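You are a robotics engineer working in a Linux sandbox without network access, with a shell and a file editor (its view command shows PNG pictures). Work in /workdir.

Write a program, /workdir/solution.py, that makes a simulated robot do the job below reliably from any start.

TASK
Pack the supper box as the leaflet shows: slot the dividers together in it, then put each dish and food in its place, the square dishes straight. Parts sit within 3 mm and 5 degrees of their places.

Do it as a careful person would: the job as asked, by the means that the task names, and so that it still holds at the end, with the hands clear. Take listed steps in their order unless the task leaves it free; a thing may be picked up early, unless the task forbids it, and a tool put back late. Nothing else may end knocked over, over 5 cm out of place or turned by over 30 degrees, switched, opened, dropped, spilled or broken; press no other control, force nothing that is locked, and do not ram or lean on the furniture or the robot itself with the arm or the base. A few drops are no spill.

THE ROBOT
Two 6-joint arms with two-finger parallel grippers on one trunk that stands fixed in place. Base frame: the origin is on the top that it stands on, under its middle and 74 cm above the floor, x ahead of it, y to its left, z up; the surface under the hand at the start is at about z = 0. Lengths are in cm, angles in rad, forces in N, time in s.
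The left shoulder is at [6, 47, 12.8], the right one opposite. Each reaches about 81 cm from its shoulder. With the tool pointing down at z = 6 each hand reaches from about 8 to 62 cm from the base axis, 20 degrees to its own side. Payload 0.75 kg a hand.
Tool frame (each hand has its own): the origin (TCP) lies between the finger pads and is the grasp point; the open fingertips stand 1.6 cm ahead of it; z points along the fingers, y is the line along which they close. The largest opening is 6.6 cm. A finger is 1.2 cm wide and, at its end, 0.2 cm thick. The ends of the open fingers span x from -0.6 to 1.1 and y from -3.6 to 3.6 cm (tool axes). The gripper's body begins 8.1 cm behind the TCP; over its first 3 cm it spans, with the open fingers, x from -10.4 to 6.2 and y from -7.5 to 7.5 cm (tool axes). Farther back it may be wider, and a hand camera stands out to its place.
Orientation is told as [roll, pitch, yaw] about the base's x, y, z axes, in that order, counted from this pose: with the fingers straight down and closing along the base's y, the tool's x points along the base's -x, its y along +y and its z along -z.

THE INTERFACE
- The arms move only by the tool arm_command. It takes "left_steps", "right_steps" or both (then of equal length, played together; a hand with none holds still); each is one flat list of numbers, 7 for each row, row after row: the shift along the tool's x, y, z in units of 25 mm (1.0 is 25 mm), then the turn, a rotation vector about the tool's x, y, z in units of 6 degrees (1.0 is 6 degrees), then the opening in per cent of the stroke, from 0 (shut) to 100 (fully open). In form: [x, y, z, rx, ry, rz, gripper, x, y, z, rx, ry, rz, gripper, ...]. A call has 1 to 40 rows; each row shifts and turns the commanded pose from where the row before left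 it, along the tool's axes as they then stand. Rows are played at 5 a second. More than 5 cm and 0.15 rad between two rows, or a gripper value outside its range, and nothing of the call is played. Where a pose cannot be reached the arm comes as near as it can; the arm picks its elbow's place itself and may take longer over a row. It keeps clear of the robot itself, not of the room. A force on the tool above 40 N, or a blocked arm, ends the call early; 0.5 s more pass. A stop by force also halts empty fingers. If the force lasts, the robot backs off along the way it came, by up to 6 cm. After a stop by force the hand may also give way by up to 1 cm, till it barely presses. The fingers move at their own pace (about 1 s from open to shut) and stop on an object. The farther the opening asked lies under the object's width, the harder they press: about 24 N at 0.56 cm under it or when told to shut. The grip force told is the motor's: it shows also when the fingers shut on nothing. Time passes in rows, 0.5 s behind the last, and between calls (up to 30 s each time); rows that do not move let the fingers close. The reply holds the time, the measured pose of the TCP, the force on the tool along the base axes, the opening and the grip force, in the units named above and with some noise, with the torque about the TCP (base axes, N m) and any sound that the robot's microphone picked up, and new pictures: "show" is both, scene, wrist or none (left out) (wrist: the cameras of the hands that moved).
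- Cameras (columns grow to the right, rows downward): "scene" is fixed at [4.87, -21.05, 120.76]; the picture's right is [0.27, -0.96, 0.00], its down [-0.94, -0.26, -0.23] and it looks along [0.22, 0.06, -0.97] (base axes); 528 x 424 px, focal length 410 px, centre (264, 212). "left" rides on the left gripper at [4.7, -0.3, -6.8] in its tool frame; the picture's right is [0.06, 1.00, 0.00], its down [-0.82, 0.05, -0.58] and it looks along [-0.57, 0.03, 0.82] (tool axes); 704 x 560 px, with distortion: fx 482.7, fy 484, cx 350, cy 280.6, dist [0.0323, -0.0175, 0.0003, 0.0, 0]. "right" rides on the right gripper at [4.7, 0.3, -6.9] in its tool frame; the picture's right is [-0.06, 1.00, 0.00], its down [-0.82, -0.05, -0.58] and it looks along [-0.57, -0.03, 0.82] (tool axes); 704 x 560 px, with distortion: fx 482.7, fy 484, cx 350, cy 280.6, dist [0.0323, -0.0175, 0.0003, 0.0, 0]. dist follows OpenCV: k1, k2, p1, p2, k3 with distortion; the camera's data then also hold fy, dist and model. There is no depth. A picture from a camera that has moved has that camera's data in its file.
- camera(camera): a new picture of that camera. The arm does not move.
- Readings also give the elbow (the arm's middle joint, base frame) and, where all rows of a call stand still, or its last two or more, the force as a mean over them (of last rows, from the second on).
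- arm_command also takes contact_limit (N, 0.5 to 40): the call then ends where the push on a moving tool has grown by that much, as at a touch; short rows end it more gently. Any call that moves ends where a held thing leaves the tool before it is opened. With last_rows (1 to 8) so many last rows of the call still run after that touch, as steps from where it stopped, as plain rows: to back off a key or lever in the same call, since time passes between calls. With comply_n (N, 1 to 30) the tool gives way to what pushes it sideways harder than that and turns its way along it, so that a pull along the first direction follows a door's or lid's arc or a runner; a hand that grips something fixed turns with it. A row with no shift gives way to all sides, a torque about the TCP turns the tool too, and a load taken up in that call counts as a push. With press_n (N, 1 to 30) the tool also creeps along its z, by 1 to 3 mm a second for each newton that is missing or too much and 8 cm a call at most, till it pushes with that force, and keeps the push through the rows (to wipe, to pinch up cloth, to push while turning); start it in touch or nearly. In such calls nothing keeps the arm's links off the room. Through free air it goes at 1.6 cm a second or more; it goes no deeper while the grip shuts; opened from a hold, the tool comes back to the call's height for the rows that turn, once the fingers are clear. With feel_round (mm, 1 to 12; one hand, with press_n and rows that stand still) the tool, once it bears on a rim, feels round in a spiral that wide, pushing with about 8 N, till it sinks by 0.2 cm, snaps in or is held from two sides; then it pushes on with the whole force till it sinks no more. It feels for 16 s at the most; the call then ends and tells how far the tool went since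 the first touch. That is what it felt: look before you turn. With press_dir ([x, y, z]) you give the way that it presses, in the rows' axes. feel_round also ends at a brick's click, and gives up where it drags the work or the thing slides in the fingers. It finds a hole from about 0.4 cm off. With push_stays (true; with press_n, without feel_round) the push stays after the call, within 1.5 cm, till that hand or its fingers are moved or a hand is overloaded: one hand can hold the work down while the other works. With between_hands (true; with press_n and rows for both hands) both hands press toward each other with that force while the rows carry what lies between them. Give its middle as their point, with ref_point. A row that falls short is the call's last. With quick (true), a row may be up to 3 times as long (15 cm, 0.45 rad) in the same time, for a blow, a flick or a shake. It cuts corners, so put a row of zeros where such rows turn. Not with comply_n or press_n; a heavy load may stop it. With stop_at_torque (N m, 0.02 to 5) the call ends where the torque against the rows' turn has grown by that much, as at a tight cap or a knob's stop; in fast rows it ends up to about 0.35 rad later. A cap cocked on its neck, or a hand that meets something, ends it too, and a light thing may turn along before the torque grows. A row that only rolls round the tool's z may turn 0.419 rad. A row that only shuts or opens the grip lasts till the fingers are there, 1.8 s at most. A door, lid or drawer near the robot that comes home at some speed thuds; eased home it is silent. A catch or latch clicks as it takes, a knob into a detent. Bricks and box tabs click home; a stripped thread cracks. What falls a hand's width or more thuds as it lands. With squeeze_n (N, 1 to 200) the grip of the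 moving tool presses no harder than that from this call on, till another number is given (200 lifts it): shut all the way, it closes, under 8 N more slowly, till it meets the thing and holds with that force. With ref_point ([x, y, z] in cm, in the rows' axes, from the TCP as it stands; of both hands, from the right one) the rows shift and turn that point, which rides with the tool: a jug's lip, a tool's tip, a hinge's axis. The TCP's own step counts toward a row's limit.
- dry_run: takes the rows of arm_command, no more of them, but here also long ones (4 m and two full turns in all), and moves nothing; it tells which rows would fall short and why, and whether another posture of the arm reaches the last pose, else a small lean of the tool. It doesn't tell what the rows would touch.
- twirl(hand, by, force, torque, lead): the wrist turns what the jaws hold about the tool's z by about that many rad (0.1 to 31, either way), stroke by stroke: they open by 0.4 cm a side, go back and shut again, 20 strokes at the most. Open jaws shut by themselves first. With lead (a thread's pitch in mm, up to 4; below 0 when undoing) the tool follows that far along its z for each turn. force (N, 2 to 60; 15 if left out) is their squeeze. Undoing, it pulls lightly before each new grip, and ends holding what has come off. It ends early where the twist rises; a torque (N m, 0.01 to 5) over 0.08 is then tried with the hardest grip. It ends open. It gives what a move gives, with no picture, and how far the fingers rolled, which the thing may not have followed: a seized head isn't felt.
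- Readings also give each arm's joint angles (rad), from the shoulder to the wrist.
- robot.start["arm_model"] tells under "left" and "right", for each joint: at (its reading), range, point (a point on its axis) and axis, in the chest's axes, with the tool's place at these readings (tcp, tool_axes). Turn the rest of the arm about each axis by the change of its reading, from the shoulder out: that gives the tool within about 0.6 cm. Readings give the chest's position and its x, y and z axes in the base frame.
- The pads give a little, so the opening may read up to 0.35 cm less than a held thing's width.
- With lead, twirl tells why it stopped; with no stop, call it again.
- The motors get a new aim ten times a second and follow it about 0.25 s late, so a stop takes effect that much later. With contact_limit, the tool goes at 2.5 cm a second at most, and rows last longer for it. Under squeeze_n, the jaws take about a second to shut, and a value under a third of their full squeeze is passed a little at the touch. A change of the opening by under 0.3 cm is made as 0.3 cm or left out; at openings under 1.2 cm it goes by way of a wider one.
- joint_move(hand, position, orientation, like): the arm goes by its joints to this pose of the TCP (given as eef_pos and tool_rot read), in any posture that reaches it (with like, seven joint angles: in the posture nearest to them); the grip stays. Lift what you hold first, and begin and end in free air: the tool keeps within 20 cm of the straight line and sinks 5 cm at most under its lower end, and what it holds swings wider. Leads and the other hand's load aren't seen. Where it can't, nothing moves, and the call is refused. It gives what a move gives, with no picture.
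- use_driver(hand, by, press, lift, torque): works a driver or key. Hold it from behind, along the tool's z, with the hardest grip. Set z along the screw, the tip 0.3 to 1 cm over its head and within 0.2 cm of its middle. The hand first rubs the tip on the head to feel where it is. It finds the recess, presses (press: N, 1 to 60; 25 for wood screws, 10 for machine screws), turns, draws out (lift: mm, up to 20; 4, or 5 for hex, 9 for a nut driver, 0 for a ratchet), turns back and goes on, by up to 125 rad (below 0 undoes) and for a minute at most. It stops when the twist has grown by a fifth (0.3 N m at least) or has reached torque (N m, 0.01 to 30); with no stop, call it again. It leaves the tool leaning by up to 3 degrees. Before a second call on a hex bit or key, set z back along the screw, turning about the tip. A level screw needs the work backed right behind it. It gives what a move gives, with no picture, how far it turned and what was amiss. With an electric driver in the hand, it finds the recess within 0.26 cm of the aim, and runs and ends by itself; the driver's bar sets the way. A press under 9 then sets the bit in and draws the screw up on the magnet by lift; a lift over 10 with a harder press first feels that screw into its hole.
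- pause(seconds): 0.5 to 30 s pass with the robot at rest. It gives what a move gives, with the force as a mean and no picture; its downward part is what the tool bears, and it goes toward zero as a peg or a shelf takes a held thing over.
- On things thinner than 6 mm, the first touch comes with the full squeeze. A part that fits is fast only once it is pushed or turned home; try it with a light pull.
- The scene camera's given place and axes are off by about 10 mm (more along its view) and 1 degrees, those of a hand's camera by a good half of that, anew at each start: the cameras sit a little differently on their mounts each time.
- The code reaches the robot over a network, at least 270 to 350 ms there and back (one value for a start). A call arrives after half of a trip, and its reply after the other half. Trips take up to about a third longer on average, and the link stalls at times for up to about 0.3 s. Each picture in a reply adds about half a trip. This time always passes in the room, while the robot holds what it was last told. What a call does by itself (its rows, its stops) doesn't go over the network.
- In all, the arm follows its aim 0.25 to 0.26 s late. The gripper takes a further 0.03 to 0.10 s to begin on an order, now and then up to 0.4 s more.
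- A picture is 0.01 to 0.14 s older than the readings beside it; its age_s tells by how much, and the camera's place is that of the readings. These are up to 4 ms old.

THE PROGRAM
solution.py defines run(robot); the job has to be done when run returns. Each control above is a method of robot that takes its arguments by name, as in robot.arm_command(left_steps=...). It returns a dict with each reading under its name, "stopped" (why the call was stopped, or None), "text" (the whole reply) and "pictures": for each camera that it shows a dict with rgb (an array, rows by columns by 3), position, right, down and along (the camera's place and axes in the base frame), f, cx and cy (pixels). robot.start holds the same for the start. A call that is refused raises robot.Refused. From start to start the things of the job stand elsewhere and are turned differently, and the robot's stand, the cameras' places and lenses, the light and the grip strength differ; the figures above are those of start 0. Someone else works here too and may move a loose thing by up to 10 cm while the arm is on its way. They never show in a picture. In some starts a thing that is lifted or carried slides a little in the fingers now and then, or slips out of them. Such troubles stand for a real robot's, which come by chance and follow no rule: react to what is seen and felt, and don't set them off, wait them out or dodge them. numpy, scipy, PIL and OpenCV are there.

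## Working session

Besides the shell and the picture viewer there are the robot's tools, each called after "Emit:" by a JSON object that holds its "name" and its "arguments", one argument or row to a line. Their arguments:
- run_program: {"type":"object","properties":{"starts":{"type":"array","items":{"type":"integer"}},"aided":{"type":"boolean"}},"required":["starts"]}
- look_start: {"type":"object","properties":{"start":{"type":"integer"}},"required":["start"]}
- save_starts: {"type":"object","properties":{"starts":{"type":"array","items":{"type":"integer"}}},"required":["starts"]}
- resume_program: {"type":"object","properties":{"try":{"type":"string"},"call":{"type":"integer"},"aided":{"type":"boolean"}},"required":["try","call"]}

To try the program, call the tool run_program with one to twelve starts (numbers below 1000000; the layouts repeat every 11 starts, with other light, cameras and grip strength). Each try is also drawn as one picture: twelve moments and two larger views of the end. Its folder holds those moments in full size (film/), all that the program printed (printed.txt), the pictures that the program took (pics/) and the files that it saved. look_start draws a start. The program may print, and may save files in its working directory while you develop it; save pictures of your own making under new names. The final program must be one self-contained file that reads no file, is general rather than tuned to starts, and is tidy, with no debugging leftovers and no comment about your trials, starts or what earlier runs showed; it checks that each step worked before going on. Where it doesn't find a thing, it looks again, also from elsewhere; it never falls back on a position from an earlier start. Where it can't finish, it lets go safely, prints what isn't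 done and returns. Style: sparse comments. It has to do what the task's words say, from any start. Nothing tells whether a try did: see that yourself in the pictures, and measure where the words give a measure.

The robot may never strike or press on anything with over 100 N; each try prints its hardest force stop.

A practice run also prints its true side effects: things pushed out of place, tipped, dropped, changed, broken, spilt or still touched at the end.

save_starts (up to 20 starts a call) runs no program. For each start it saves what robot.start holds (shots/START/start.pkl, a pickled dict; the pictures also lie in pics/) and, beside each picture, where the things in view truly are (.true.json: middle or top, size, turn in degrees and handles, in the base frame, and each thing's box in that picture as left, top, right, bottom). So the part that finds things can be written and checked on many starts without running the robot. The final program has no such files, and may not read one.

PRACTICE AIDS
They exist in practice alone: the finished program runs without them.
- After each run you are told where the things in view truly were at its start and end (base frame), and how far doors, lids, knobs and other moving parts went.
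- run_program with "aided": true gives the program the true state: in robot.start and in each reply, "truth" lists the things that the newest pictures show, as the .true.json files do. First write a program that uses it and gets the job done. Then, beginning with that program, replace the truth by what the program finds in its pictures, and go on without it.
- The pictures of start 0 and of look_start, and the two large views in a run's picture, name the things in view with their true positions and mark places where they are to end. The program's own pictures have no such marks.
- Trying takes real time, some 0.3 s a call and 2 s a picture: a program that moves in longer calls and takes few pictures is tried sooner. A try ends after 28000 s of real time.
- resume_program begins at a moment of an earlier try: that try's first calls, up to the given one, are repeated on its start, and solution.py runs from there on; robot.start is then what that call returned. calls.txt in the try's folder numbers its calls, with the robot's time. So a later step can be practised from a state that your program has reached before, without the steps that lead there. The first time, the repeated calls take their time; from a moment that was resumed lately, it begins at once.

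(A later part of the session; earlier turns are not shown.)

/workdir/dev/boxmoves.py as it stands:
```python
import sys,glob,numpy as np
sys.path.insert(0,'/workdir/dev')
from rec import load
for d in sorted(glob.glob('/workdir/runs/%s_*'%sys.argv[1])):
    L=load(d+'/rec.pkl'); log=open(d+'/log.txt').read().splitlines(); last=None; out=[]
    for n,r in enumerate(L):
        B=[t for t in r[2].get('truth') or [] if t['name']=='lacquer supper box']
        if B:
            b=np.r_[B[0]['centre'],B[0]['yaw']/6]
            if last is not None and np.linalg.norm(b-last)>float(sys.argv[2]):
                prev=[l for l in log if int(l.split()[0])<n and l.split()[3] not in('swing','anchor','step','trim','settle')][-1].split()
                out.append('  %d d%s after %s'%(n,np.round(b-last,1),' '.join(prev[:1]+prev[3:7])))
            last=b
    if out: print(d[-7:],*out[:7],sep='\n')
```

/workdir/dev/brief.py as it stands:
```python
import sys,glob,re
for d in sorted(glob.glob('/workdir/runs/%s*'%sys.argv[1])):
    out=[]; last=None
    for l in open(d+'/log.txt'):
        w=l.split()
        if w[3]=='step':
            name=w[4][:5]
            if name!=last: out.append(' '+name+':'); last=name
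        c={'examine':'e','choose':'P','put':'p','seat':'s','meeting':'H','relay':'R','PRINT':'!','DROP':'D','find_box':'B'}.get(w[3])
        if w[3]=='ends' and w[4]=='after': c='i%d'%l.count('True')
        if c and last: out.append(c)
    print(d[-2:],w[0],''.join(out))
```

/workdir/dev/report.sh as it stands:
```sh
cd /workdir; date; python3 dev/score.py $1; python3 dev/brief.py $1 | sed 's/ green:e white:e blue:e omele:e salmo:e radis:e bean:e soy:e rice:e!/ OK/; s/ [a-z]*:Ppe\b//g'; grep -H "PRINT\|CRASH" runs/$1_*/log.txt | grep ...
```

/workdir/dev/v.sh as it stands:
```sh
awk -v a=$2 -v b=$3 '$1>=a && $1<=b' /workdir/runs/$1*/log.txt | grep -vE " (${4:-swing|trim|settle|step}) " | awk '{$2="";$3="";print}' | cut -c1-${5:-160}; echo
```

Emit:
{"name": "run_program", "arguments": {
  "starts": [118,119,120,121,122,123,124,125,126,127,128],
  "aided": true
}}

```text
start 118: the program ran to its end; ended at 1712 s after 707 calls; force stops 0; side effects: none; picture: runs/060_start118/film.png
truly, at the start (base frame, cm): lacquer supper box middle [23.1, 7.2, 2.2], turned -7.0 degrees; long divider middle [51.1, 29.6, 2.4], turned -89.0 degrees; short divider middle [42.1, 29.5, 2.4], turned -89.0 degrees; short divider middle [46.6, 29.6, 2.4], turned -89.0 degrees; little blue bowl middle [30.1, 25.1, 1.3], turned 2.0 degrees; square white dish middle [15.8, 30.5, 0.9], turned -146.0 degrees; square green dish middle [23.5, 40.2, 0.9], turned -71.0 degrees; simmered radish round middle [45.3, -29.5, 1.6], turned 108.0 degrees; grilled salmon piece middle [49.0, -6.1, 1.2], turned -166.0 degrees; rolled omelette slice middle [20.4, -15.7, 1.2], turned -51.0 degrees; moulded rice cake middle [39.8, -17.9, 3.1], turned 25.0 degrees; lidded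 soy pot middle [38.7, -28.6, 3.7], turned 100.0 degrees; pink bean sweet middle [20.0, -36.3, 1.6], turned -29.0 degrees; divider rack middle [46.6, 29.6, 0.8], turned -89.0 degrees; food board middle [32.4, -26.0, 0.6], turned -90.0 degrees; leaflet middle [66.0, 7.0, 13.3], turned -90.0 degrees
truly, at the end (base frame, cm): lacquer supper box middle [23.1, 7.2, 2.2], turned -7.0 degrees; long divider middle [23.1, 7.2, 2.4], turned 173.0 degrees; short divider middle [27.6, 6.7, 2.4], turned -97.0 degrees; short divider middle [18.6, 7.7, 2.4], turned -97.0 degrees; little blue bowl middle [14.4, 12.9, 1.9], turned -31.0 degrees; square white dish middle [23.7, 11.7, 1.5], turned -97.0 degrees; square green dish middle [32.8, 10.7, 1.5], turned -97.0 degrees; simmered radish round middle [14.5, 12.8, 2.7], turned -177.0 degrees; grilled salmon piece middle [23.6, 11.7, 2.3], turned 173.0 degrees; rolled omelette slice middle [32.7, 10.8, 2.3], turned -6.0 degrees; moulded rice cake middle [13.3, 3.5, 2.5], turned 49.0 degrees; lidded soy pot middle [22.6, 2.5, 3.1], turned 36.0 degrees; pink bean sweet middle [31.7, 1.6, 2.2], turned 113.0 degrees; food board middle [32.4, -26.0, 0.6], turned -90.0 degrees; divider rack middle [46.6, 29.6, 0.8], turned -89.0 degrees; rice vinegar bottle middle [68.9, -45.0, 10.0], turned -99.0 degrees

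start 119: the program ran to its end; ended at 2132 s after 862 calls; force stops 0; side effects: none; picture: runs/060_start119/film.png
truly, at the start (base frame, cm): lacquer supper box middle [38.1, 1.9, 2.2], turned -177.0 degrees; long divider middle [53.2, 34.9, 2.4], turned -86.0 degrees; short divider middle [44.3, 34.4, 2.4], turned -86.0 degrees; short divider middle [48.7, 34.6, 2.4], turned -86.0 degrees; little blue bowl middle [28.6, 18.2, 1.3], turned -42.0 degrees; square white dish middle [22.9, 30.3, 0.9], turned -29.0 degrees; square green dish middle [25.0, 46.6, 0.9], turned -127.0 degrees; simmered radish round middle [23.9, -37.1, 1.6], turned -108.0 degrees; grilled salmon piece middle [49.9, -16.1, 1.2], turned -88.0 degrees; rolled omelette slice middle [33.9, -19.6, 2.1], turned 43.0 degrees; moulded rice cake middle [42.9, -25.1, 3.1], turned 123.0 degrees; lidded soy pot middle [52.4, -29.3, 2.5], turned -108.0 degrees; pink bean sweet middle [31.3, -45.0, 2.8], turned -31.0 degrees; food board middle [37.4, -33.1, 0.6], turned -91.0 degrees; divider rack middle [48.7, 34.6, 0.8], turned -86.0 degrees; leaflet middle [68.2, 0.2, 13.3], turned -94.0 degrees
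truly, at the end (base frame, cm): lacquer supper box middle [38.1, 1.9, 2.2], turned -177.0 degrees; long divider middle [38.1, 1.9, 2.4], turned 3.0 degrees; short divider middle [42.6, 2.2, 2.4], turned -87.0 degrees; short divider middle [33.6, 1.7, 2.4], turned 93.0 degrees; little blue bowl middle [28.7, 6.2, 1.9], turned 7.0 degrees; square white dish middle [37.8, 6.5, 1.5], turned -86.0 degrees; square green dish middle [47.0, 7.1, 1.5], turned 94.0 degrees; simmered radish round middle [28.7, 6.0, 2.7], turned 43.0 degrees; grilled salmon piece middle [37.9, 6.5, 2.3], turned -177.0 degrees; rolled omelette slice middle [46.9, 7.2, 2.3], turned -177.0 degrees; moulded rice cake middle [29.2, -3.2, 2.5], turned 37.0 degrees; lidded soy pot middle [38.3, -2.7, 3.1], turned -121.0 degrees; pink bean sweet middle [47.6, -2.2, 2.2], turned -90.0 degrees; food board middle [37.4, -33.1, 0.6], turned -91.0 degrees; divider rack middle [48.9, 34.6, 0.8], turned -86.0 degrees

start 120: the program ran to its end; ended at 2245 s after 899 calls; force stops 0; side effects: none; picture: runs/060_start120/film.png
truly, at the start (base frame, cm): lacquer supper box middle [31.5, -14.6, 2.2], turned -32.0 degrees; long divider middle [43.3, 16.6, 2.4], turned -105.0 degrees; short divider middle [34.6, 18.9, 2.4], turned -105.0 degrees; short divider middle [38.9, 17.8, 2.4], turned -105.0 degrees; little blue bowl middle [20.8, 6.9, 1.3], turned 92.0 degrees; square white dish middle [14.1, 25.8, 0.9], turned 133.0 degrees; square green dish middle [61.6, 13.2, 0.9], turned 110.0 degrees; simmered radish round middle [53.8, -39.3, 1.6], turned 3.0 degrees; grilled salmon piece middle [53.1, -19.1, 1.2], turned 175.0 degrees; rolled omelette slice middle [24.3,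 -34.1, 1.2], turned 177.0 degrees; moulded rice cake middle [29.8, -49.8, 3.1], turned -72.0 degrees; lidded soy pot middle [37.6, -45.6, 3.7], turned -126.0 degrees; pink bean sweet middle [23.8, -41.0, 1.6], turned -24.0 degrees; food board middle [38.0, -47.0, 0.6], turned -90.0 degrees; divider rack middle [38.9, 17.8, 0.8], turned -105.0 degrees; leaflet middle [67.9, -17.6, 13.3], turned -87.0 degrees
truly, at the end (base frame, cm): lacquer supper box middle [31.5, -14.6, 2.2], turned -32.0 degrees; long divider middle [31.5, -14.6, 2.4], turned -32.0 degrees; short divider middle [35.3, -17.0, 2.4], turned 58.0 degrees; short divider middle [27.7, -12.1, 2.4], turned -122.0 degrees; little blue bowl middle [37.0, -23.3, 1.9], turned 129.0 degrees; square white dish middle [29.1, -18.5, 1.5], turned 148.0 degrees; square green dish middle [21.2, -13.6, 1.5], turned 148.0 degrees; simmered radish round middle [36.9, -23.4, 2.7], turned -156.0 degrees; grilled salmon piece middle [29.0, -18.4, 2.3], turned 147.0 degrees; rolled omelette slice middle [21.2, -13.5, 2.3], turned -33.0 degrees; moulded rice cake middle [41.7, -15.6, 2.5], turned 112.0 degrees; lidded soy pot middle [33.9, -10.7, 3.1], turned -61.0 degrees; pink bean sweet middle [26.2, -5.6, 2.2], turned -87.0 degrees; food board middle [38.0, -47.0, 0.6], turned -90.0 degrees; divider rack middle [39.5, 17.5, 0.8], turned -106.0 degrees

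start 121: the program ran to its end; ended at 1924 s after 778 calls; force stops 0; side effects: none; picture: runs/060_start121/film.png
truly, at the start (base frame, cm): lacquer supper box middle [37.7, -15.2, 2.2], turned -67.0 degrees; long divider middle [43.3, 18.2, 2.4], turned -99.0 degrees; short divider middle [34.5, 19.6, 2.4], turned -99.0 degrees; short divider middle [38.9, 18.9, 2.4], turned -99.0 degrees; little blue bowl middle [11.2, 3.5, 1.3], turned -157.0 degrees; square white dish middle [3.3, 16.6, 0.9], turned 41.0 degrees; square green dish middle [17.5, 17.6, 0.9], turned -172.0 degrees; simmered radish round middle [49.9, -35.9, 1.6], turned -104.0 degrees; grilled salmon piece middle [47.9, -42.1, 1.2], turned 10.0 degrees; rolled omelette slice middle [29.3, -63.6, 1.2], turned 1.0 degrees; moulded rice cake middle [20.5, -58.0, 1.9], turned 84.0 degrees; lidded soy pot middle [35.1, -45.0, 3.7], turned 158.0 degrees; pink bean sweet middle [42.5, -61.2, 1.6], turned -164.0 degrees; food board middle [32.4, -46.0, 0.6], turned -90.0 degrees; pickled plums jar middle [68.9, 44.0, 4.3], turned -78.0 degrees; divider rack middle [38.9, 18.9, 0.8], turned -99.0 degrees
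truly, at the end (base frame, cm): lacquer supper box middle [37.6, -15.1, 2.2], turned -67.0 degrees; long divider middle [37.6, -15.1, 2.4], turned -67.0 degrees; short divider middle [35.8, -10.9, 2.4], turned -157.0 degrees; short divider middle [39.4, -19.3, 2.4], turned 23.0 degrees; little blue bowl middle [36.9, -25.3, 1.9], turned -131.0 degrees; square white dish middle [33.4, -16.9, 1.5], turned 113.0 degrees; square green dish middle [29.8, -8.4, 1.5], turned -67.0 degrees; simmered radish round middle [36.9, -25.4, 2.7], turned -26.0 degrees; grilled salmon piece middle [33.4, -16.9, 2.3], turned 113.0 degrees; rolled omelette slice middle [29.6, -8.4, 2.3], turned -66.0 degrees; moulded rice cake middle [45.6, -21.7, 2.5], turned -121.0 degrees; lidded soy pot middle [41.9, -13.2, 3.1], turned -80.0 degrees; pink bean sweet middle [38.2, -4.8, 2.2], turned -66.0 degrees; food board middle [32.4, -46.0, 0.6], turned -90.0 degrees; divider rack middle [39.0, 18.9, 0.8], turned -98.0 degrees; pickled plums jar middle [68.9, 44.0, 4.3], turned -78.0 degrees

start 122: the program ran to its end; ended at 2119 s after 856 calls; force stops 0; side effects: none; picture: runs/060_start122/film.png
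truly, at the start (base frame, cm): lacquer supper box middle [41.9, 1.3, 2.2], turned 91.0 degrees; long divider middle [49.5, 31.8, 2.4], turned -110.0 degrees; short divider middle [41.0, 34.9, 2.4], turned -110.0 degrees; short divider middle [45.3, 33.3, 2.4], turned -110.0 degrees; little blue bowl middle [24.4, 20.2, 1.3], turned 7.0 degrees; square white dish middle [11.6, 18.5, 0.9], turned 17.0 degrees; square green dish middle [19.0, 37.7, 0.9], turned -124.0 degrees; simmered radish round middle [41.7, -46.1, 1.6], turned 33.0 degrees; grilled salmon piece middle [26.3, -26.1, 1.2], turned 135.0 degrees; rolled omelette slice middle [49.4, -29.5, 1.2], turned -7.0 degrees; moulded rice cake middle [25.2, -42.6, 1.9], turned -141.0 degrees; lidded soy pot middle [33.3, -21.4, 3.7], turned 54.0 degrees; pink bean sweet middle [24.8, -34.1, 1.6], turned 8.0 degrees; divider rack middle [45.3, 33.3, 0.8], turned -110.0 degrees; food board middle [37.4, -31.0, 0.6], turned -90.0 degrees; leaflet middle [67.0, 5.3, 13.3], turned -91.0 degrees
truly, at the end (base frame, cm): lacquer supper box middle [42.0, 1.3, 2.2], turned 91.0 degrees; long divider middle [42.0, 1.3, 2.4], turned -89.0 degrees; short divider middle [41.9, 5.8, 2.4], turned 1.0 degrees; short divider middle [42.0, -3.3, 2.4], turned 1.0 degrees; little blue bowl middle [37.4, -8.0, 1.9], turned 0.0 degrees; square white dish middle [37.4, 1.3, 1.5], turned -89.0 degrees; square green dish middle [37.3, 10.4, 1.5], turned 2.0 degrees; simmered radish round middle [37.4, -7.9, 2.7], turned 102.0 degrees; grilled salmon piece middle [37.3, 1.2, 2.3], turned 91.0 degrees; rolled omelette slice middle [37.3, 10.5, 2.3], turned 91.0 degrees; moulded rice cake middle [46.8, -8.0, 2.5], turned -177.0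 degrees; lidded soy pot middle [46.7, 1.2, 3.1], turned 33.0 degrees; pink bean sweet middle [46.5, 10.6, 2.2], turned -99.0 degrees; food board middle [37.4, -31.0, 0.6], turned -90.0 degrees; divider rack middle [45.3, 33.3, 0.8], turned -110.0 degrees

start 123: the program ran to its end; ended at 1894 s after 796 calls; force stops 0; side effects: none; picture: runs/060_start123/film.png
truly, at the start (base frame, cm): lacquer supper box middle [26.3, -14.7, 2.2], turned 177.0 degrees; long divider middle [47.5, 14.8, 2.4], turned -109.0 degrees; short divider middle [39.0, 17.7, 2.4], turned -109.0 degrees; short divider middle [43.3, 16.2, 2.4], turned -109.0 degrees; little blue bowl middle [12.7, 27.1, 1.3], turned -144.0 degrees; square white dish middle [28.1, 7.2, 0.9], turned 108.0 degrees; square green dish middle [12.4, 6.3, 0.9], turned 88.0 degrees; simmered radish round middle [20.9, -49.3, 1.6], turned -160.0 degrees; grilled salmon piece middle [49.4, -37.3, 1.2], turned 175.0 degrees; rolled omelette slice middle [45.2, -27.6, 1.2], turned -174.0 degrees; moulded rice cake middle [44.9, -55.5, 1.9], turned -159.0 degrees; lidded soy pot middle [25.7, -60.6, 1.9], turned 0.0 degrees; pink bean sweet middle [15.8, -36.0, 1.6], turned -152.0 degrees; food board middle [33.2, -44.8, 0.6], turned -91.0 degrees; pickled plums jar middle [68.9, 44.0, 4.3], turned -78.0 degrees; rice seasoning jar middle [67.7, 35.0, 4.8], turned -96.0 degrees
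truly, at the end (base frame, cm): lacquer supper box middle [26.3, -14.6, 2.2], turned 177.0 degrees; long divider middle [26.3, -14.6, 2.4], turned 177.0 degrees; short divider middle [30.8, -14.9, 2.4], turned -93.0 degrees; short divider middle [21.8, -14.3, 2.4], turned -93.0 degrees; little blue bowl middle [17.4, -9.4, 1.9], turned -13.0 degrees; square white dish middle [26.6, -9.9, 1.5], turned -3.0 degrees; square green dish middle [35.7, -10.4, 1.5], turned 87.0 degrees; simmered radish round middle [17.5, -9.4, 2.7], turned -72.0 degrees; grilled salmon piece middle [26.7, -10.0, 2.3], turned 176.0 degrees; rolled omelette slice middle [35.8, -10.5, 2.3], turned 176.0 degrees; moulded rice cake middle [16.8, -18.7, 2.5], turned -81.0 degrees; lidded soy pot middle [26.1, -19.3, 3.1], turned -37.0 degrees; pink bean sweet middle [35.2, -19.7, 2.2], turned 167.0 degrees; food board middle [33.2, -44.8, 0.6], turned -91.0 degrees; divider rack middle [43.3, 16.2, 0.8], turned -109.0 degrees

start 124: the program ran to its end; ended at 2109 s after 834 calls; force stops 0; side effects: none; picture: runs/060_start124/film.png
truly, at the start (base frame, cm): lacquer supper box middle [26.9, -14.2, 2.2], turned 161.0 degrees; long divider middle [52.1, 16.0, 2.4], turned -96.0 degrees; short divider middle [43.2, 17.0, 2.4], turned -96.0 degrees; short divider middle [47.6, 16.5, 2.4], turned -96.0 degrees; little blue bowl middle [50.7, -5.7, 1.3], turned -124.0 degrees; square white dish middle [14.9, 10.7, 0.9], turned 180.0 degrees; simmered radish round middle [58.8, -54.8, 1.7], turned -72.0 degrees; grilled salmon piece middle [36.2, -46.2, 2.4], turned -37.0 degrees; rolled omelette slice middle [47.4, -63.1, 1.2], turned 33.0 degrees; moulded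 rice cake middle [24.6, -35.6, 1.9], turned 7.0 degrees; lidded soy pot middle [52.6, -33.9, 1.9], turned -73.0 degrees; pink bean sweet middle [48.5, -50.8, 2.8], turned 169.0 degrees; food board middle [43.5, -49.1, 0.6], turned -71.0 degrees; divider rack middle [47.6, 16.5, 0.8], turned -96.0 degrees; leaflet middle [69.0, -4.5, 13.3], turned -95.0 degrees
truly, at the end (base frame, cm): lacquer supper box middle [26.8, -14.2, 2.2], turned 161.0 degrees; long divider middle [26.8, -14.2, 2.4], turned -19.0 degrees; short divider middle [22.5, -12.7, 2.4], turned -109.0 degrees; short divider middle [31.1, -15.7, 2.4], turned -109.0 degrees; little blue bowl middle [34.0, -21.5, 1.9], turned 116.0 degrees; square white dish middle [25.3, -18.5, 1.5], turned -19.0 degrees; square green dish middle [16.8, -15.6, 1.5], turned -110.0 degrees; simmered radish round middle [34.0, -21.6, 2.7], turned -7.0 degrees; grilled salmon piece middle [25.3, -18.5, 2.3], turned -20.0 degrees; rolled omelette slice middle [16.7, -15.6, 2.3], turned 161.0 degrees; moulded rice cake middle [36.9, -12.9, 2.5], turned -5.0 degrees; lidded soy pot middle [28.4, -9.8, 3.1], turned -77.0 degrees; pink bean sweet middle [19.7, -6.7, 2.2], turned -126.0 degrees; food board middle [43.5, -49.1, 0.6], turned -71.0 degrees; divider rack middle [47.7, 16.5, 0.8], turned -97.0 degrees

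start 125: the program ran to its end; ended at 1891 s after 770 calls; force stops 0; side effects: none; picture: runs/060_start125/film.png
truly, at the start (base frame, cm): lacquer supper box middle [27.1, -10.3, 2.2], turned 160.0 degrees; long divider middle [47.2, 20.6, 2.4], turned -92.0 degrees; short divider middle [38.2, 21.0, 2.4], turned -92.0 degrees; short divider middle [42.7, 20.8, 2.4], turned -92.0 degrees; little blue bowl middle [25.8, 11.0, 1.3], turned 110.0 degrees; square white dish middle [31.2, 27.2, 0.9], turned 177.0 degrees; square green dish middle [14.3, 31.2, 0.9], turned 169.0 degrees; simmered radish round middle [16.0, -37.5, 1.6], turned -15.0 degrees; grilled salmon piece middle [36.8, -41.4, 2.4], turned -146.0 degrees; rolled omelette slice middle [35.3, -58.1, 1.2], turned -173.0 degrees; moulded rice cake middle [42.7, -50.0, 2.6], turned -168.0 degrees; lidded soy pot middle [44.9, -36.1, 2.5], turned 78.0 degrees; pink bean sweet middle [18.4, -29.4, 1.6], turned 50.0 degrees; divider rack middle [42.7, 20.8, 0.8], turned -92.0 degrees; leaflet middle [60.7, -11.7, 13.3], turned -86.0 degrees; food board middle [32.4, -41.0, 0.6], turned -90.0 degrees
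truly, at the end (base frame, cm): lacquer supper box middle [27.0, -10.3, 2.2], turned 160.0 degrees; long divider middle [27.0, -10.3, 2.4], turned -20.0 degrees; short divider middle [22.8, -8.8, 2.5], turned 70.0 degrees; short divider middle [31.3, -11.8, 2.4], turned -110.0 degrees; little blue bowl middle [34.1, -17.9, 1.9], turned -19.0 degrees; square white dish middle [25.4, -14.5, 1.5], turned 161.0 degrees; square green dish middle [16.9, -11.5, 1.5], turned 71.0 degrees; simmered radish round middle [34.0, -17.7, 2.7], turned -105.0 degrees; grilled salmon piece middle [25.4, -14.7, 2.3], turned 160.0 degrees; rolled omelette slice middle [16.6, -11.6, 2.3], turned 161.0 degrees; moulded rice cake middle [37.3, -8.9, 2.5], turned 40.0 degrees; lidded soy pot middle [28.5, -5.9, 3.1], turned -143.0 degrees; pink bean sweet middle [19.9, -2.7, 2.2], turned -97.0 degrees; food board middle [32.4, -41.0, 0.6], turned -90.0 degrees; divider rack middle [43.0, 20.8, 0.8], turned -92.0 degrees; rice seasoning jar middle [67.7, 40.0, 4.8], turned -96.0 degrees

start 126: the program ran to its end; ended at 1801 s after 757 calls; force stops 0; side effects: none; picture: runs/060_start126/film.png
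truly, at the start (base frame, cm): lacquer supper box middle [30.0, -14.3, 2.2], turned -84.0 degrees; long divider middle [37.5, 15.8, 2.4], turned -107.0 degrees; short divider middle [28.9, 18.4, 2.4], turned -107.0 degrees; short divider middle [33.2, 17.1, 2.4], turned -107.0 degrees; little blue bowl middle [8.8, 6.1, 1.3], turned -67.0 degrees; square white dish middle [55.8, 8.6, 0.9], turned 78.0 degrees; square green dish middle [16.2, 19.7, 0.9], turned 14.0 degrees; simmered radish round middle [29.7, -62.3, 1.6], turned -46.0 degrees; grilled salmon piece middle [46.3, -20.6, 1.2], turned -51.0 degrees; rolled omelette slice middle [18.2, -33.1, 1.2], turned 30.0 degrees; moulded rice cake middle [45.9, -27.7, 1.9], turned 77.0 degrees; lidded soy pot middle [45.3, -36.4, 2.5], turned 134.0 degrees; pink bean sweet middle [18.7, -41.4, 1.6], turned -163.0 degrees; divider rack middle [33.2, 17.1, 0.8], turned -107.0 degrees; food board middle [32.4, -46.0, 0.6], turned -90.0 degrees; leaflet middle [63.4, -20.8, 13.3], turned -95.0 degrees
truly, at the end (base frame, cm): lacquer supper box middle [30.0, -14.2, 2.2], turned -84.0 degrees; long divider middle [30.0, -14.2, 2.4], turned -84.0 degrees; short divider middle [29.5, -9.7, 2.4], turned -174.0 degrees; short divider middle [30.5, -18.8, 2.4], turned -173.0 degrees; little blue bowl middle [26.4, -24.0, 1.9], turned -58.0 degrees; square white dish middle [25.5, -14.9, 1.5], turned -84.0 degrees; square green dish middle [24.4, -5.6, 1.5], turned -84.0 degrees; simmered radish round middle [26.4, -23.9, 2.7], turned 17.0 degrees; grilled salmon piece middle [25.4, -14.8, 2.3], turned 96.0 degrees; rolled omelette slice middle [24.5, -5.6, 2.3], turned -84.0 degrees; moulded rice cake middle [35.8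, -22.9, 2.5], turned -139.0 degrees; lidded soy pot middle [34.6, -13.7, 3.1], turned 7.0 degrees; pink bean sweet middle [33.5, -4.5, 2.2], turned 40.0 degrees; food board middle [32.4, -46.0, 0.6], turned -90.0 degrees; divider rack middle [33.2, 17.1, 0.8], turned -107.0 degrees

start 127: the program ran to its end; ended at 2223 s after 897 calls; force stops 0; side effects: none; picture: runs/060_start127/film.png
truly, at the start (base frame, cm): lacquer supper box middle [35.4, -6.4, 2.2], turned -82.0 degrees; long divider middle [52.1, 21.4, 2.4], turned -80.0 degrees; short divider middle [43.3, 19.9, 2.4], turned -80.0 degrees; short divider middle [47.7, 20.6, 2.4], turned -80.0 degrees; little blue bowl middle [44.4, 36.0, 1.3], turned 21.0 degrees; square white dish middle [19.6, 14.8, 0.9], turned -82.0 degrees; square green dish middle [19.6, 33.4, 0.9], turned 29.0 degrees; simmered radish round middle [40.1, -56.7, 1.6], turned 143.0 degrees; grilled salmon piece middle [55.6, -14.4, 1.2], turned -62.0 degrees; rolled omelette slice middle [42.9, -30.6, 2.4], turned 16.0 degrees; moulded rice cake middle [21.5, -28.3, 1.9], turned 13.0 degrees; lidded soy pot middle [24.8, -51.3, 2.5], turned 36.0 degrees; pink bean sweet middle [50.0, -28.9, 1.6], turned 44.0 degrees; divider rack middle [47.7, 20.6, 0.8], turned -80.0 degrees; food board middle [37.4, -41.0, 0.6], turned -90.0 degrees; leaflet middle [70.2, -14.3, 13.3], turned -89.0 degrees
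truly, at the end (base frame, cm): lacquer supper box middle [35.3, -6.4, 2.2], turned -82.0 degrees; long divider middle [35.3, -6.4, 2.4], turned -82.0 degrees; short divider middle [34.7, -1.9, 2.4], turned -172.0 degrees; short divider middle [36.0, -10.9, 2.4], turned -172.0 degrees; little blue bowl middle [32.0, -16.2, 1.9], turned -55.0 degrees; square white dish middle [30.7, -7.0, 1.5], turned -172.0 degrees; square green dish middle [29.5, 2.1, 1.5], turned -83.0 degrees; simmered radish round middle [31.9, -16.2, 2.7], turned -4.0 degrees; grilled salmon piece middle [30.7, -6.9, 2.3], turned 97.0 degrees; rolled omelette slice middle [29.5, 2.0, 2.3], turned 97.0 degrees; moulded rice cake middle [41.2, -14.9, 2.5], turned 63.0 degrees; lidded soy pot middle [40.0, -5.7, 3.1], turned -133.0 degrees; pink bean sweet middle [38.8, 3.4, 2.2], turned -126.0 degrees; food board middle [37.4, -41.0, 0.6], turned -90.0 degrees; divider rack middle [47.8, 20.7, 0.8], turned -79.0 degrees

start 128: the program ran to its end; ended at 2375 s after 1004 calls; force stops 0; side effects: none; picture: runs/060_start128/film.png
truly, at the start (base frame, cm): lacquer supper box middle [27.9, -10.2, 2.2], turned 74.0 degrees; long divider middle [50.3, 25.3, 2.4], turned -87.0 degrees; short divider middle [41.3, 24.8, 2.4], turned -87.0 degrees; short divider middle [45.8, 25.0, 2.4], turned -87.0 degrees; little blue bowl middle [50.1, -12.8, 1.3], turned -24.0 degrees; square white dish middle [67.9, 17.5, 0.9], turned 19.0 degrees; square green dish middle [14.1, 22.5, 0.9], turned 81.0 degrees; simmered radish round middle [26.1, -32.9, 1.6], turned -70.0 degrees; grilled salmon piece middle [54.5, -28.5, 1.2], turned 172.0 degrees; rolled omelette slice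 middle [33.8, -52.1, 2.4], turned 4.0 degrees; moulded rice cake middle [25.0, -51.9, 1.9], turned 127.0 degrees; pink bean sweet middle [49.1, -36.5, 1.6], turned 12.0 degrees; divider rack middle [45.8, 25.0, 0.8], turned -87.0 degrees; food board middle [37.4, -41.0, 0.6], turned -90.0 degrees; leaflet middle [68.1, -11.1, 13.3], turned -89.0 degrees
truly, at the end (base frame, cm): lacquer supper box middle [27.9, -10.0, 2.2], turned 74.0 degrees; long divider middle [27.9, -10.0, 2.4], turned -106.0 degrees; short divider middle [29.1, -5.7, 2.4], turned -16.0 degrees; short divider middle [26.6, -14.4, 2.4], turned -16.0 degrees; little blue bowl middle [20.8, -17.7, 1.9], turned 154.0 degrees; square white dish middle [23.4, -8.6, 1.5], turned 74.0 degrees; square green dish middle [26.0, 0.0, 1.5], turned 164.0 degrees; simmered radish round middle [20.8, -17.6, 2.7], turned -123.0 degrees; grilled salmon piece middle [23.4, -8.8, 2.3], turned -106.0 degrees; rolled omelette slice middle [25.8, 0.1, 2.3], turned 74.0 degrees; moulded rice cake middle [29.8, -20.2, 2.5], turned -84.0 degrees; lidded soy pot middle [32.3, -11.2, 3.1], turned -130.0 degrees; pink bean sweet middle [34.9, -2.5, 2.2], turned 103.0 degrees; food board middle [37.4, -41.0, 0.6], turned -90.0 degrees; divider rack middle [45.9, 25.0, 0.8], turned -87.0 degrees
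```

```bash
cd /workdir; cp w/solution_058.py solution.py; sh dev/report.sh 060
```

```text
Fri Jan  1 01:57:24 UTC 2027
tart118  1 12 14 14 13 14 14 11 23 | yaw  0  0  1  0 | dz 0.1 tilt 0 0 0 0 0 0 0 0 0
tart119  9  7 14 23  6  7  9  6  5 | yaw  1  1  0  0 | dz 0.1 tilt 0 0 0 0 0 0 0 0 0
tart120  8  8 20 17 15  6 19  8  9 | yaw  0  0 -1 -1 | dz 0.1 tilt 0 0 0 0 0 0 0 0 0
tart121  9  8  9 13  8  2  9  9 14 | yaw  0  0  1  0 | dz 0.1 tilt 0 0 0 0 0 0 0 0 0
tart122 11  9 11 14  5 14  2 19 18 | yaw  1  0  0  0 | dz 0.1 tilt 0 0 0 0 0 0 0 0 0
tart123  5  8  9  9 16 16  5  7  9 | yaw  0  0 -1 -1 | dz 0.1 tilt 0 0 0 0 0 0 0 0 0
tart124 21 10  9 11 10  2 14  9 15 | yaw -1  0  0 -1 | dz 0.1 tilt 0 0 0 0 0 180 0 0 0
tart125 14 17 10 18  3 13 10 10 19 | yaw  1  1  1  0 | dz 0.1 tilt 0 0 0 0 0 0 0 0 0
tart126  7 25 18 11 12  9 18  3 22 | yaw  0  0  0  0 | dz 0.1 tilt 0 0 0 0 0 0 0 0 0
tart127  9  5  5 11 15  9 18 11  4 | yaw -1  0 -1 -1 | dz 0.1 tilt 0 0 0 0 0 0 0 0 0
tart128 13 12 17 17  9 10  6 11  8 | yaw  0  0  0  0 | dz 0.1 tilt 0 0 0 0 0 0 0 0 0
18 706  long:ePi2e short:ePi2eseePi2ese salmo:PRpePpePpe OK
19 861  long:ePi2e short:ePi2eseePi2ese omele:PRpePpe radis:PpePpe green:e white:e blue:e omele:e salmo:ePpe radis:e bean:e soy:e rice:e OK
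20 898  long:ePi2e short:ePH!eeePH!Hi2eseeePHi2ese green:PRpePpe white:PRpePpe blue:P!eePpe bean:PpePpe green:e white:e blue:e omele:e salmo:e radis:ePpe bean:e soy:e rice:e OK
21 777  long:ePi2e short:ePHi2eseePi2ese green:PRpePpe white:PRpePpe omele:P!eePpePpe green:e white:e blue:e omele:e salmo:eee radis:e bean:e soy:e rice:e!
22 855  long:ePi2e short:ePi2eseePi2ese blue:PRpePpe bean:PRpePpePpe soy:PpeePpeePpe rice:PB!pe green:e white:B!e blue:e omele:e salmo:e radis:e bean:e soy:e rice:e!
23 795  long:ePHi2e short:ePi2eseePi2ese white:PRpePpe salmo:PpePpe radis:PpePpe OK
24 833  long:ePi2e short:ePi2eseePi2ese green:PRpePpe white:PRpePpePpe blue:PpePpe soy:P!eePRHpe OK
25 769  long:ePi2e short:ePi2eseePi2ese green:PRpePpe white:PRpePpe bean:PpePpe OK
26 756  long:ePi2e short:ePi2eseePi2ese white:PRpePpe radis:P!eePpe bean:PRpePpe OK
27 896  long:ePi2e short:ePHi2eseePi2eseese white:PRpePpe blue:PRpePpe salmo:PRpePpe bean:PpePpePpe OK
28 1003  long:ePi2ese short:ePi1!HHi2eseePi1i2ese white:ePRpePpePpePpe OK
120/log.txt:198    Packing the short divider: the left arm was stopped (stopped in row 8 (left hand): the held thing left the tool; the 
120/log.txt:236    Packing the short divider: the short divider has turned in the hand.
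120/log.txt:584    Packing the blue bowl: the right arm was stopped (stopped in row 15 (right hand): the held thing left the tool; the c
121/log.txt:546    Packing the omelette: the omelette was not where it had been.
122/log.txt:788    Packing the rice cake: the box was not where it had been.
122/log.txt:818    Packing the white dish: the box was not where it had been.
124/log.txt:713    Packing the soy pot: the soy pot was not where it had been.
126/log.txt:585    Packing the radish: the radish was not where it had been.
128/log.txt:304    Packing the short divider: the short divider has turned in the hand.
```

```bash
cd /workdir; cmp solution.py w/solution_058.py && echo banked; sh dev/v.sh 060_start128 225 345 'swing|settle|step|anchor|trim|press|miss' 210; grep -n 'ends \|watch short' runs/060_start128/log.txt | awk '$1!=""' | sed -n '14,40p' | cut -d: -f2- | awk '{$2="";$3="";print}' | cut -c1-200
```

```text
banked
230   gripped 0.55 0.60 [-0.27 0.09 0.06 -0. -0.01 -0. ]
231   deliver short divider left 2.64 0.19
244   watch short divider 0.76 5 4 <25.60 -14.81 10.51 y-16.6 t1.8> [[-0. 0.04 -0.05] [-0. -0.02 0.05]] TRUE d[-0.01 0.02 -0.01] y0.2 t2
256   watch short divider 0.65 3 4 <26.31 -14.40 6.62 y-15.9 t1.1> [[ 0.05 -0.03 0.02] [ 0.05 -0.12 0.08]] TRUE d[-0.08 0.1 -0.02] y0.6 t1
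263   ends before [[-8.92 -0.02 0.8 ] [ 8.88 -0.03 0.72]]
273   watch short divider 0.76 4 4 <26.53 -14.35 5.70 y-15.1 t2.4> [[ 0.04 0. 0.12] [ 0.03 -0.05 -0.49]] TRUE d[-0.02 0.01 -0. ] y-0.1 t2
273   ends after [[ 8.78 -0.02 0.05] [-9.01 -0.05 -0.65]] [False True]
277   over 2.30 right 0.00 <-4.60 -9.30 4.40 y90.0 t180.0>
291   deliver short divider left 5.91 -0.04
304   watch short divider 0.67 6 4 <26.04 -14.40 9.86 y-14.0 t17.9> [[ 1.15 -0.1 -2.77] [ 0.21 0.11 2.92]] TRUE d[0.02 0.05 0.04] y0.7 t18
304   PRINT Packing the short divider: the short divider has turned in the hand.
306   deliver short divider left inf -1.00
306   meeting 8.87 4.70 [21.77 4.13 21.8 ] 10.23
314   watch short divider 0.96 0 <20.99 5.06 22.84 y-107.5 t13.1> [-0.17 -0.11 0.01] [-2.29 -0.54 0.15] TRUE d[ 0. -0.08 0.06] y0.3 t12
319   take short divider 1.00 1.00 <20.98 5.21 22.85 y-107.6 t11.7> [-0.14 -0.06 0.03 0.04 0.01 -0. ] TRUE d[ 0.15 -0.02 0.15] y0.4 t12
325   gripped 0.53 0.60 [ 0.01 0.03 0.24 -0. -0.02 -0. ]
328   deliver short divider right 0.04 2.06
328   meeting 3.88 4.19 [22.88 1.56 26.72] 8.60
336   watch short divider 0.99 0 <23.37 0.60 26.88 y-108.2 t10.1> [ 0.17 0.1 -0.07] [ 1.54 -1.73 -0.54] TRUE d[ 0.02 -0.09 0.12] y0.9 t10
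341   take short divider 0.97 1.00 <23.36 0.60 26.87 y-108.1 t9.9> [ 0. -0.01 -0.01 -0.02 -0. 0. ] TRUE d[ 0.11 -0.05 0.23] y0.9 t10

409   watch short divider 0.73 4 4 <26.30 -14.41 5.79 y-15.0 t0.9> [[ 0.11 -0.02 -0. ] [ 0.11 0.13 0.1 ]] TRUE d[ 0.03 0.02 -0.09] y0.8 t1
409   ends after [[ 8.9 0.05 -0.14] [-8.9 -0.02 -0.25]] [ True True]
487   watch short divider 0.74 3 4 <28.22 -5.65 9.65 y-14.7 t2.1> [[-0.08 -0.03 -0.14] [-0.08 0.01 -0.05]] TRUE d[-0.01 0.1 0.15] y0.2 t2
498   watch short divider 0.62 2 4 <28.71 -5.50 7.08 y-15.5 t0.3> [[-0.08 0.11 0.02] [-0.08 0.02 0.05]] TRUE d[0.16 0.02 0.02] y0.1 t0
507   ends before [[-8.87 0.01 0.67] [ 8.93 -0. 0.59]]
517   watch short divider 0.76 4 4 <28.68 -5.61 5.78 y-15.8 t2.6> [[ 0.04 0.04 -0.4 ] [ 0.02 -0.07 0.4 ]] TRUE d[-0.14 0.03 -0.08] y0.4 t2
517   ends after [[ 8.83 0.04 -0.61] [-8.95 0.17 0.2 ]] [ True False]
546   watch short divider 0.76 2 4 <28.16 -5.52 8.77 y-15.0 t1.3> [[-0.1 0. -0.33] [-0.11 0.15 0.05]] TRUE d[-0.04 -0.04 0.03] y0.6 t2
561   watch short divider 0.65 3 4 <28.75 -5.68 6.93 y-15.2 t0.3> [[ 0.02 -0.07 0.04] [ 0.02 -0.05 0.02]] TRUE d[-0.05 -0.05 0.07] y0.8 t0
574   ends before [[-8.92 0. 0.83] [ 8.88 -0. 0.72]]
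584   watch short divider 0.82 3 4 <28.73 -5.55 5.27 y-15.5 t0.2> [[ 0.04 0.08 -0.52] [ 0.04 0.09 -0.54]] TRUE d[-0.06 -0.04 0.03] y0.1 t0
584   ends after [[ 8.92 -0.01 -0.7 ] [-8.88 0.03 -0.76]] [ True True]
```

```bash
cd /workdir; sh dev/v.sh 060_start122 690 822 'swing|settle|step|trim|press|miss|gripped|choose|deliver|vantage' 170; sh dev/v.sh 060_start120 190 245 'swing|settle|step|anchor|trim|press|miss' 210; grep -h 'ends after' runs/060_*/log.txt | awk '{$2="";$3="";$4="";$5="";print}' | cut -c1-90
```

```text
692   gauge soy pot 0.67 <47.36 1.25 9.37 y105.8 t1.7> [-0.12 -0. 0.06] [ 0.45 -0.32 -0.87] TRUE d[-0.03 0.16 0.03] y0.0 t2
692   anchor 0.44 [-0.5 0.26 0.46] [-0.1 -0.22 1.46]
696   put [-0. -0.02 0.05 0. -0. -0. ]
704   anchor 0.71 [-0.04 -0.09 -0.02] [ 0.53 -0.56 0.16]
704   anchor 0.53 [-0.02 -0.06 0. ] [ 0.31 -0.06 -0.06]
704   examine soy pot 0.87 <46.83 1.16 3.09 y94.5 t0.4> TRUE d[0.01 0.02 0.01] y0.0 t0
708   anchor 0.65 [-0.03 0. 0.1 ] [-0.13 -0.43 -0.12]
708   anchor 0.60 [-0.06 0.01 0.01] [ 0.17 -0.27 0.14]
708   examine soy pot 0.94 <46.92 1.18 3.05 y81.6 t0.2> TRUE d[-0.03 0.03 0.05] y0.0 t0
712   anchor 0.91 [ 0.02 -0.12 -0.08] [0.05 0.01 0.05]
714   take soy pot 0.75 1.00 <46.86 1.10 3.04 y82.5 t0.4> [-0.08 0.16 0.08 0.01 0. 0.01] TRUE d[-0. -0.02 0.06] y0.0 t0
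724   gauge soy pot 0.69 <46.30 1.61 10.60 y2.8 t2.7> [ 0.15 -0.01 -0.43] [-3.5 -0.33 0.44] TRUE d[-0.03 -0.21 -0.2 ] y0.0 t1
724   anchor 0.58 [-0.41 -0.05 -0.05] [ 0.46 0.14 -0.47]
729   put [ 0.13 0.03 0.24 -0.01 -0.01 0.01]
736   anchor 0.70 [0.02 0.03 0.02] [ 0.2 0.01 -0.18]
736   anchor 0.66 [0.06 0.02 0.03] [ 0.27 -0.04 -0.09]
736   examine soy pot 0.78 <47.45 0.89 3.06 y0.6 t0.2> TRUE d[0.03 0.01 0.04] y0.0 t0
740   anchor 0.58 [-0. -0.01 0. ] [ 0.22 -0. 0.01]
740   anchor 0.58 [-0.01 -0.01 0. ] [ 0.02 -0.03 0.06]
740   examine soy pot 0.74 <47.45 0.90 3.05 y4.4 t0.5> TRUE d[0.01 0.03 0.05] y0.0 t0
744   anchor 0.88 [0.12 0.05 0.05] [ 0.13 -0.13 0.01]
746   take soy pot 0.78 1.00 <47.41 0.93 3.05 y5.0 t0.5> [-0.01 -0.08 -0.04 0. 0.01 0.01] TRUE d[ 0.06 -0. 0.05] y0.0 t0
755   gauge soy pot 0.62 <43.59 -1.56 10.31 y-41.8 t4.8> [ 0.07 -0.01 -0.41] [-3.99 -3.37 0.62] TRUE d[ 0.21 -0.25 -0.31] y0.0 t1
755   anchor 0.80 [0.09 0.02 0.03] [ 0.36 -0.15 0.07]
761   put [ 0.06 0.03 0.17 -0. -0.01 -0. ]
768   anchor 0.65 [ 0.02 -0. 0.02] [ 0.13 0.22 -0. ]
768   anchor 0.55 [0.02 0.02 0.01] [ 0.18 0.25 -0.06]
768   examine soy pot 0.91 <47.26 1.32 3.07 y-40.9 t0.3> TRUE d[0. 0.01 0.03] y0.0 t0
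774   take rice cake 0.68 1.00 <26.07 -42.55 2.02 y-4.4 t0.5> [-0. -0.01 0.08 -0. 0. 0.04] TRUE d[-0.2 0.03 -0.12] y0.0 t0
784   gauge rice cake 0.57 <48.01 -8.70 9.14 y-88.5 t1.5> [-0.05 -0.01 0.11] [-0.22 0.4 0.48] TRUE d[ 0.15 -0.23 0.06] y0.0 t2
784   anchor 0.34 [-0.01 -0.05 -0.03] [0.04 0.08 0.1 ]
788   find_box 0.86 [-0.04 -0.01 -0. -0. -0. -0. ]
788   PRINT Packing the rice cake: the box was not where it had been.
794   gauge rice cake 0.49 <41.31 -11.58 9.67 y-45.4 t1.1> [ 0.03 0.01 -0.06] [-0.12 0.07 -1.46] TRUE d[ 0.02 -0.16 0.03] y0.0 t1
794   anchor 0.85 [-0.01 -0.01 0.04] [ 0.13 -0.01 0.11]
798   put [ 0.04 0.01 0.06 0. -0. -0. ]
805   anchor 0.64 [-0.03 -0.02 0.02] [0.18 0.04 0.04]
805   anchor 0.63 [-0. -0.05 0.01] [-0.15 -0.29 0.13]
805   examine rice cake 0.83 <47.43 -7.82 2.52 y-48.4 t0.2> TRUE d[ 0.03 -0.08 -0.02] y0.0 t0
810   anchor 0.75 [ 0.05 -0.01 0.02] [-0.06 -0.14 0. ]
810   anchor 0.76 [-0.06 0.05 0.13] [ 0.01 -0.02 0.01]
810   examine green dish 0.52 <37.90 10.53 1.54 y92.0 t0.1> TRUE d[-0.07 0.03 -0.04] y0.2 t0
814   anchor 0.26 [ 0.09 0.01 -0.07] [ 0.03 -0.02 -0.03]
818   find_box 0.92 [ 0.01 0.01 0. 0. -0. 0. ]
818   PRINT Packing the white dish: the box was not where it had been.
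822   anchor 0.61 [-0.09 0. -0.03] [ 0. -0.02 -0.02]
822   anchor 0.62 [-0.07 0.04 0.05] [ 0.16 -0.16 0.06]
822   examine white dish 0.88 <37.96 1.47 1.59 y-88.6 t0.1> TRUE d[ 0.1 0.01 -0.09] y-0.2 t0

192   take short divider 1.00 1.00 <39.47 17.55 2.48 y-105.3 t0.3> [-0.01 -0.03 0. -0. -0. 0. ] TRUE d[-0.02 0.21 -0.08] y-0.1 t0
196   gripped 0.51 0.60 [ 0. 0.06 0.01 -0. 0. -0. ]
197   deliver short divider left inf -1.00
197   meeting 0.77 3.38 [25.04 -6.17 20.55] 8.44
198   PRINT Packing the short divider: the left arm was stopped (stopped in row 8 (left hand): the held thing left the tool; the commanded pose is now the measured one).
205   examine short divider 0.97 <36.48 16.71 1.76 y74.8 t55.6> TRUE d[-0.02 -0.21 0.04] y-1.2 t56
211   examine short divider 1.00 <36.54 16.70 1.86 y74.5 t55.0> TRUE d[-0.03 -0.15 -0.06] y-0.9 t56
217   examine short divider 0.85 <34.87 18.85 2.47 y-105.5 t1.0> TRUE d[-0.01 0.43 -0.07] y-0.9 t11
217   choose short divider 13.14 18.90 left 39.89 [-5.55 0. 0.16] 0.60
222   take short divider 0.73 1.00 <34.81 18.92 2.44 y-105.8 t1.4> [-0.06 -0.08 -0.03 0.01 -0. -0. ] TRUE d[ 0.04 0.52 -0.04] y-0.6 t11
228   gripped 0.54 0.60 [-0.36 0.51 -0.23 -0.03 -0.02 0.04]
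229   deliver short divider left inf -1.00
229   meeting 2.02 4.29 [21.14 -2.57 15.01] 8.62
236   watch short divider 0.70 0 <21.68 -2.12 15.93 y-42.1 t8.9> [0.44 0.51 1.2 ] [-16.29 0.88 -0.03] TRUE d[-0.51 -0.24 -1.23] y-0.3 t8
236   PRINT Packing the short divider: the short divider has turned in the hand.
237   deliver short divider left 3.42 0.63
237   meeting 0.81 4.27 [28.07 2.17 14.15] 18.32
245   watch short divider 0.63 0 <26.50 2.71 13.92 y-47.2 t23.1> [-0.66 -0.44 -0.49] [2.54 5.33 0.24] TRUE d[-0.02 0.41 -0.82] y-1.2 t26

151     [[ 13.43 0.03 -0.4 ] [-13.37 0.08 -0.4 ]] [ True True]
232     [[ 8.92 -0.13 -0.33] [-8.88 -0.07 -0.48]] [ True True]
333     [[ 8.82 0.12 -0.2 ] [-8.98 -0. -0.26]] [ True True]
212     [[-13.33 0.04 -0.52] [ 13.47 0.01 -0.33]] [ True True]
299     [[-8.95 -0.15 -0.23] [ 8.85 -0.09 -0.29]] [ True True]
403     [[ 8.79 0.03 -0.21] [-9.01 0.02 -0.14]] [ True True]
150     [[ 13.4 0.04 -0.19] [-13.39 0.02 -0.62]] [ True True]
300     [[ 8.89 -0.01 -0.42] [-8.91 0.03 -0.36]] [ True True]
430     [[-8.9 0.07 -0.42] [ 8.9 0.09 -0.27]] [ True True]
151     [[ 13.31 0.02 -0.73] [-13.49 -0.04 -0.29]] [ True True]
256     [[ 8.9 0. -0.47] [-8.9 -0.06 -0.33]] [ True True]
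360     [[-9.01 -0.11 -0.06] [ 8.79 0.04 -0.25]] [ True True]
148     [[ 13.39 0.03 -0.31] [-13.41 0.06 -0.35]] [ True True]
250     [[ 8.86 -0.08 -0.08] [-8.94 -0.1 -0.35]] [ True True]
355     [[ 8.91 0.04 -0.19] [-8.89 -0. -0.47]] [ True True]
179     [[ 13.39 -0.06 -0.33] [-13.41 -0.11 -0.33]] [ True True]
272     [[ 8.83 -0.13 -0.26] [-8.97 -0.04 -0.2 ]] [ True True]
383     [[ 8.93 0.05 -0.49] [-8.87 -0.05 -0.38]] [ True True]
155     [[ 13.49 0.12 -0.23] [-13.31 0.01 -0.64]] [ True True]
257     [[-8.93 -0.02 -0.35] [ 8.87 0.02 -0.17]] [ True True]
381     [[-8.91 0.02 -0.6 ] [ 8.89 0.08 -0.6 ]] [ True True]
157     [[ 13.39 0. -0.98] [-13.41 0.07 -0.29]] [ True True]
256     [[-8.83 -0.08 -0.91] [ 8.96 -0.13 -0.26]] [ True True]
360     [[ 8.87 0.07 -0.35] [-8.92 0. -0.53]] [ True True]
166     [[ 13.45 -0.09 -0.16] [-13.35 0.04 -0.52]] [ True True]
253     [[-8.9 -0.03 -0.4 ] [ 8.9 -0.03 -0.44]] [ True True]
372     [[-8.98 0.08 -0.13] [ 8.82 0.08 -0.34]] [ True True]
192     [[ 13.33 0.02 -0.48] [-13.47 0.02 -0.25]] [ True True]
303     [[-8.95 -0.09 -0.28] [ 8.85 -0.01 -0.31]] [ True True]
400     [[-8.92 -0.08 -0.43] [ 8.88 0.05 -0.3 ]] [ True True]
162     [[ 13.41 -0.01 -0.19] [-13.39 -0.04 -0.42]] [ True True]
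273     [[ 8.78 -0.02 0.05] [-9.01 -0.05 -0.65]] [False True]
409     [[ 8.9 0.05 -0.14] [-8.9 -0.02 -0.25]] [ True True]
517     [[ 8.83 0.04 -0.61] [-8.95 0.17 0.2 ]] [ True False]
584     [[ 8.92 -0.01 -0.7 ] [-8.88 0.03 -0.76]] [ True True]
```

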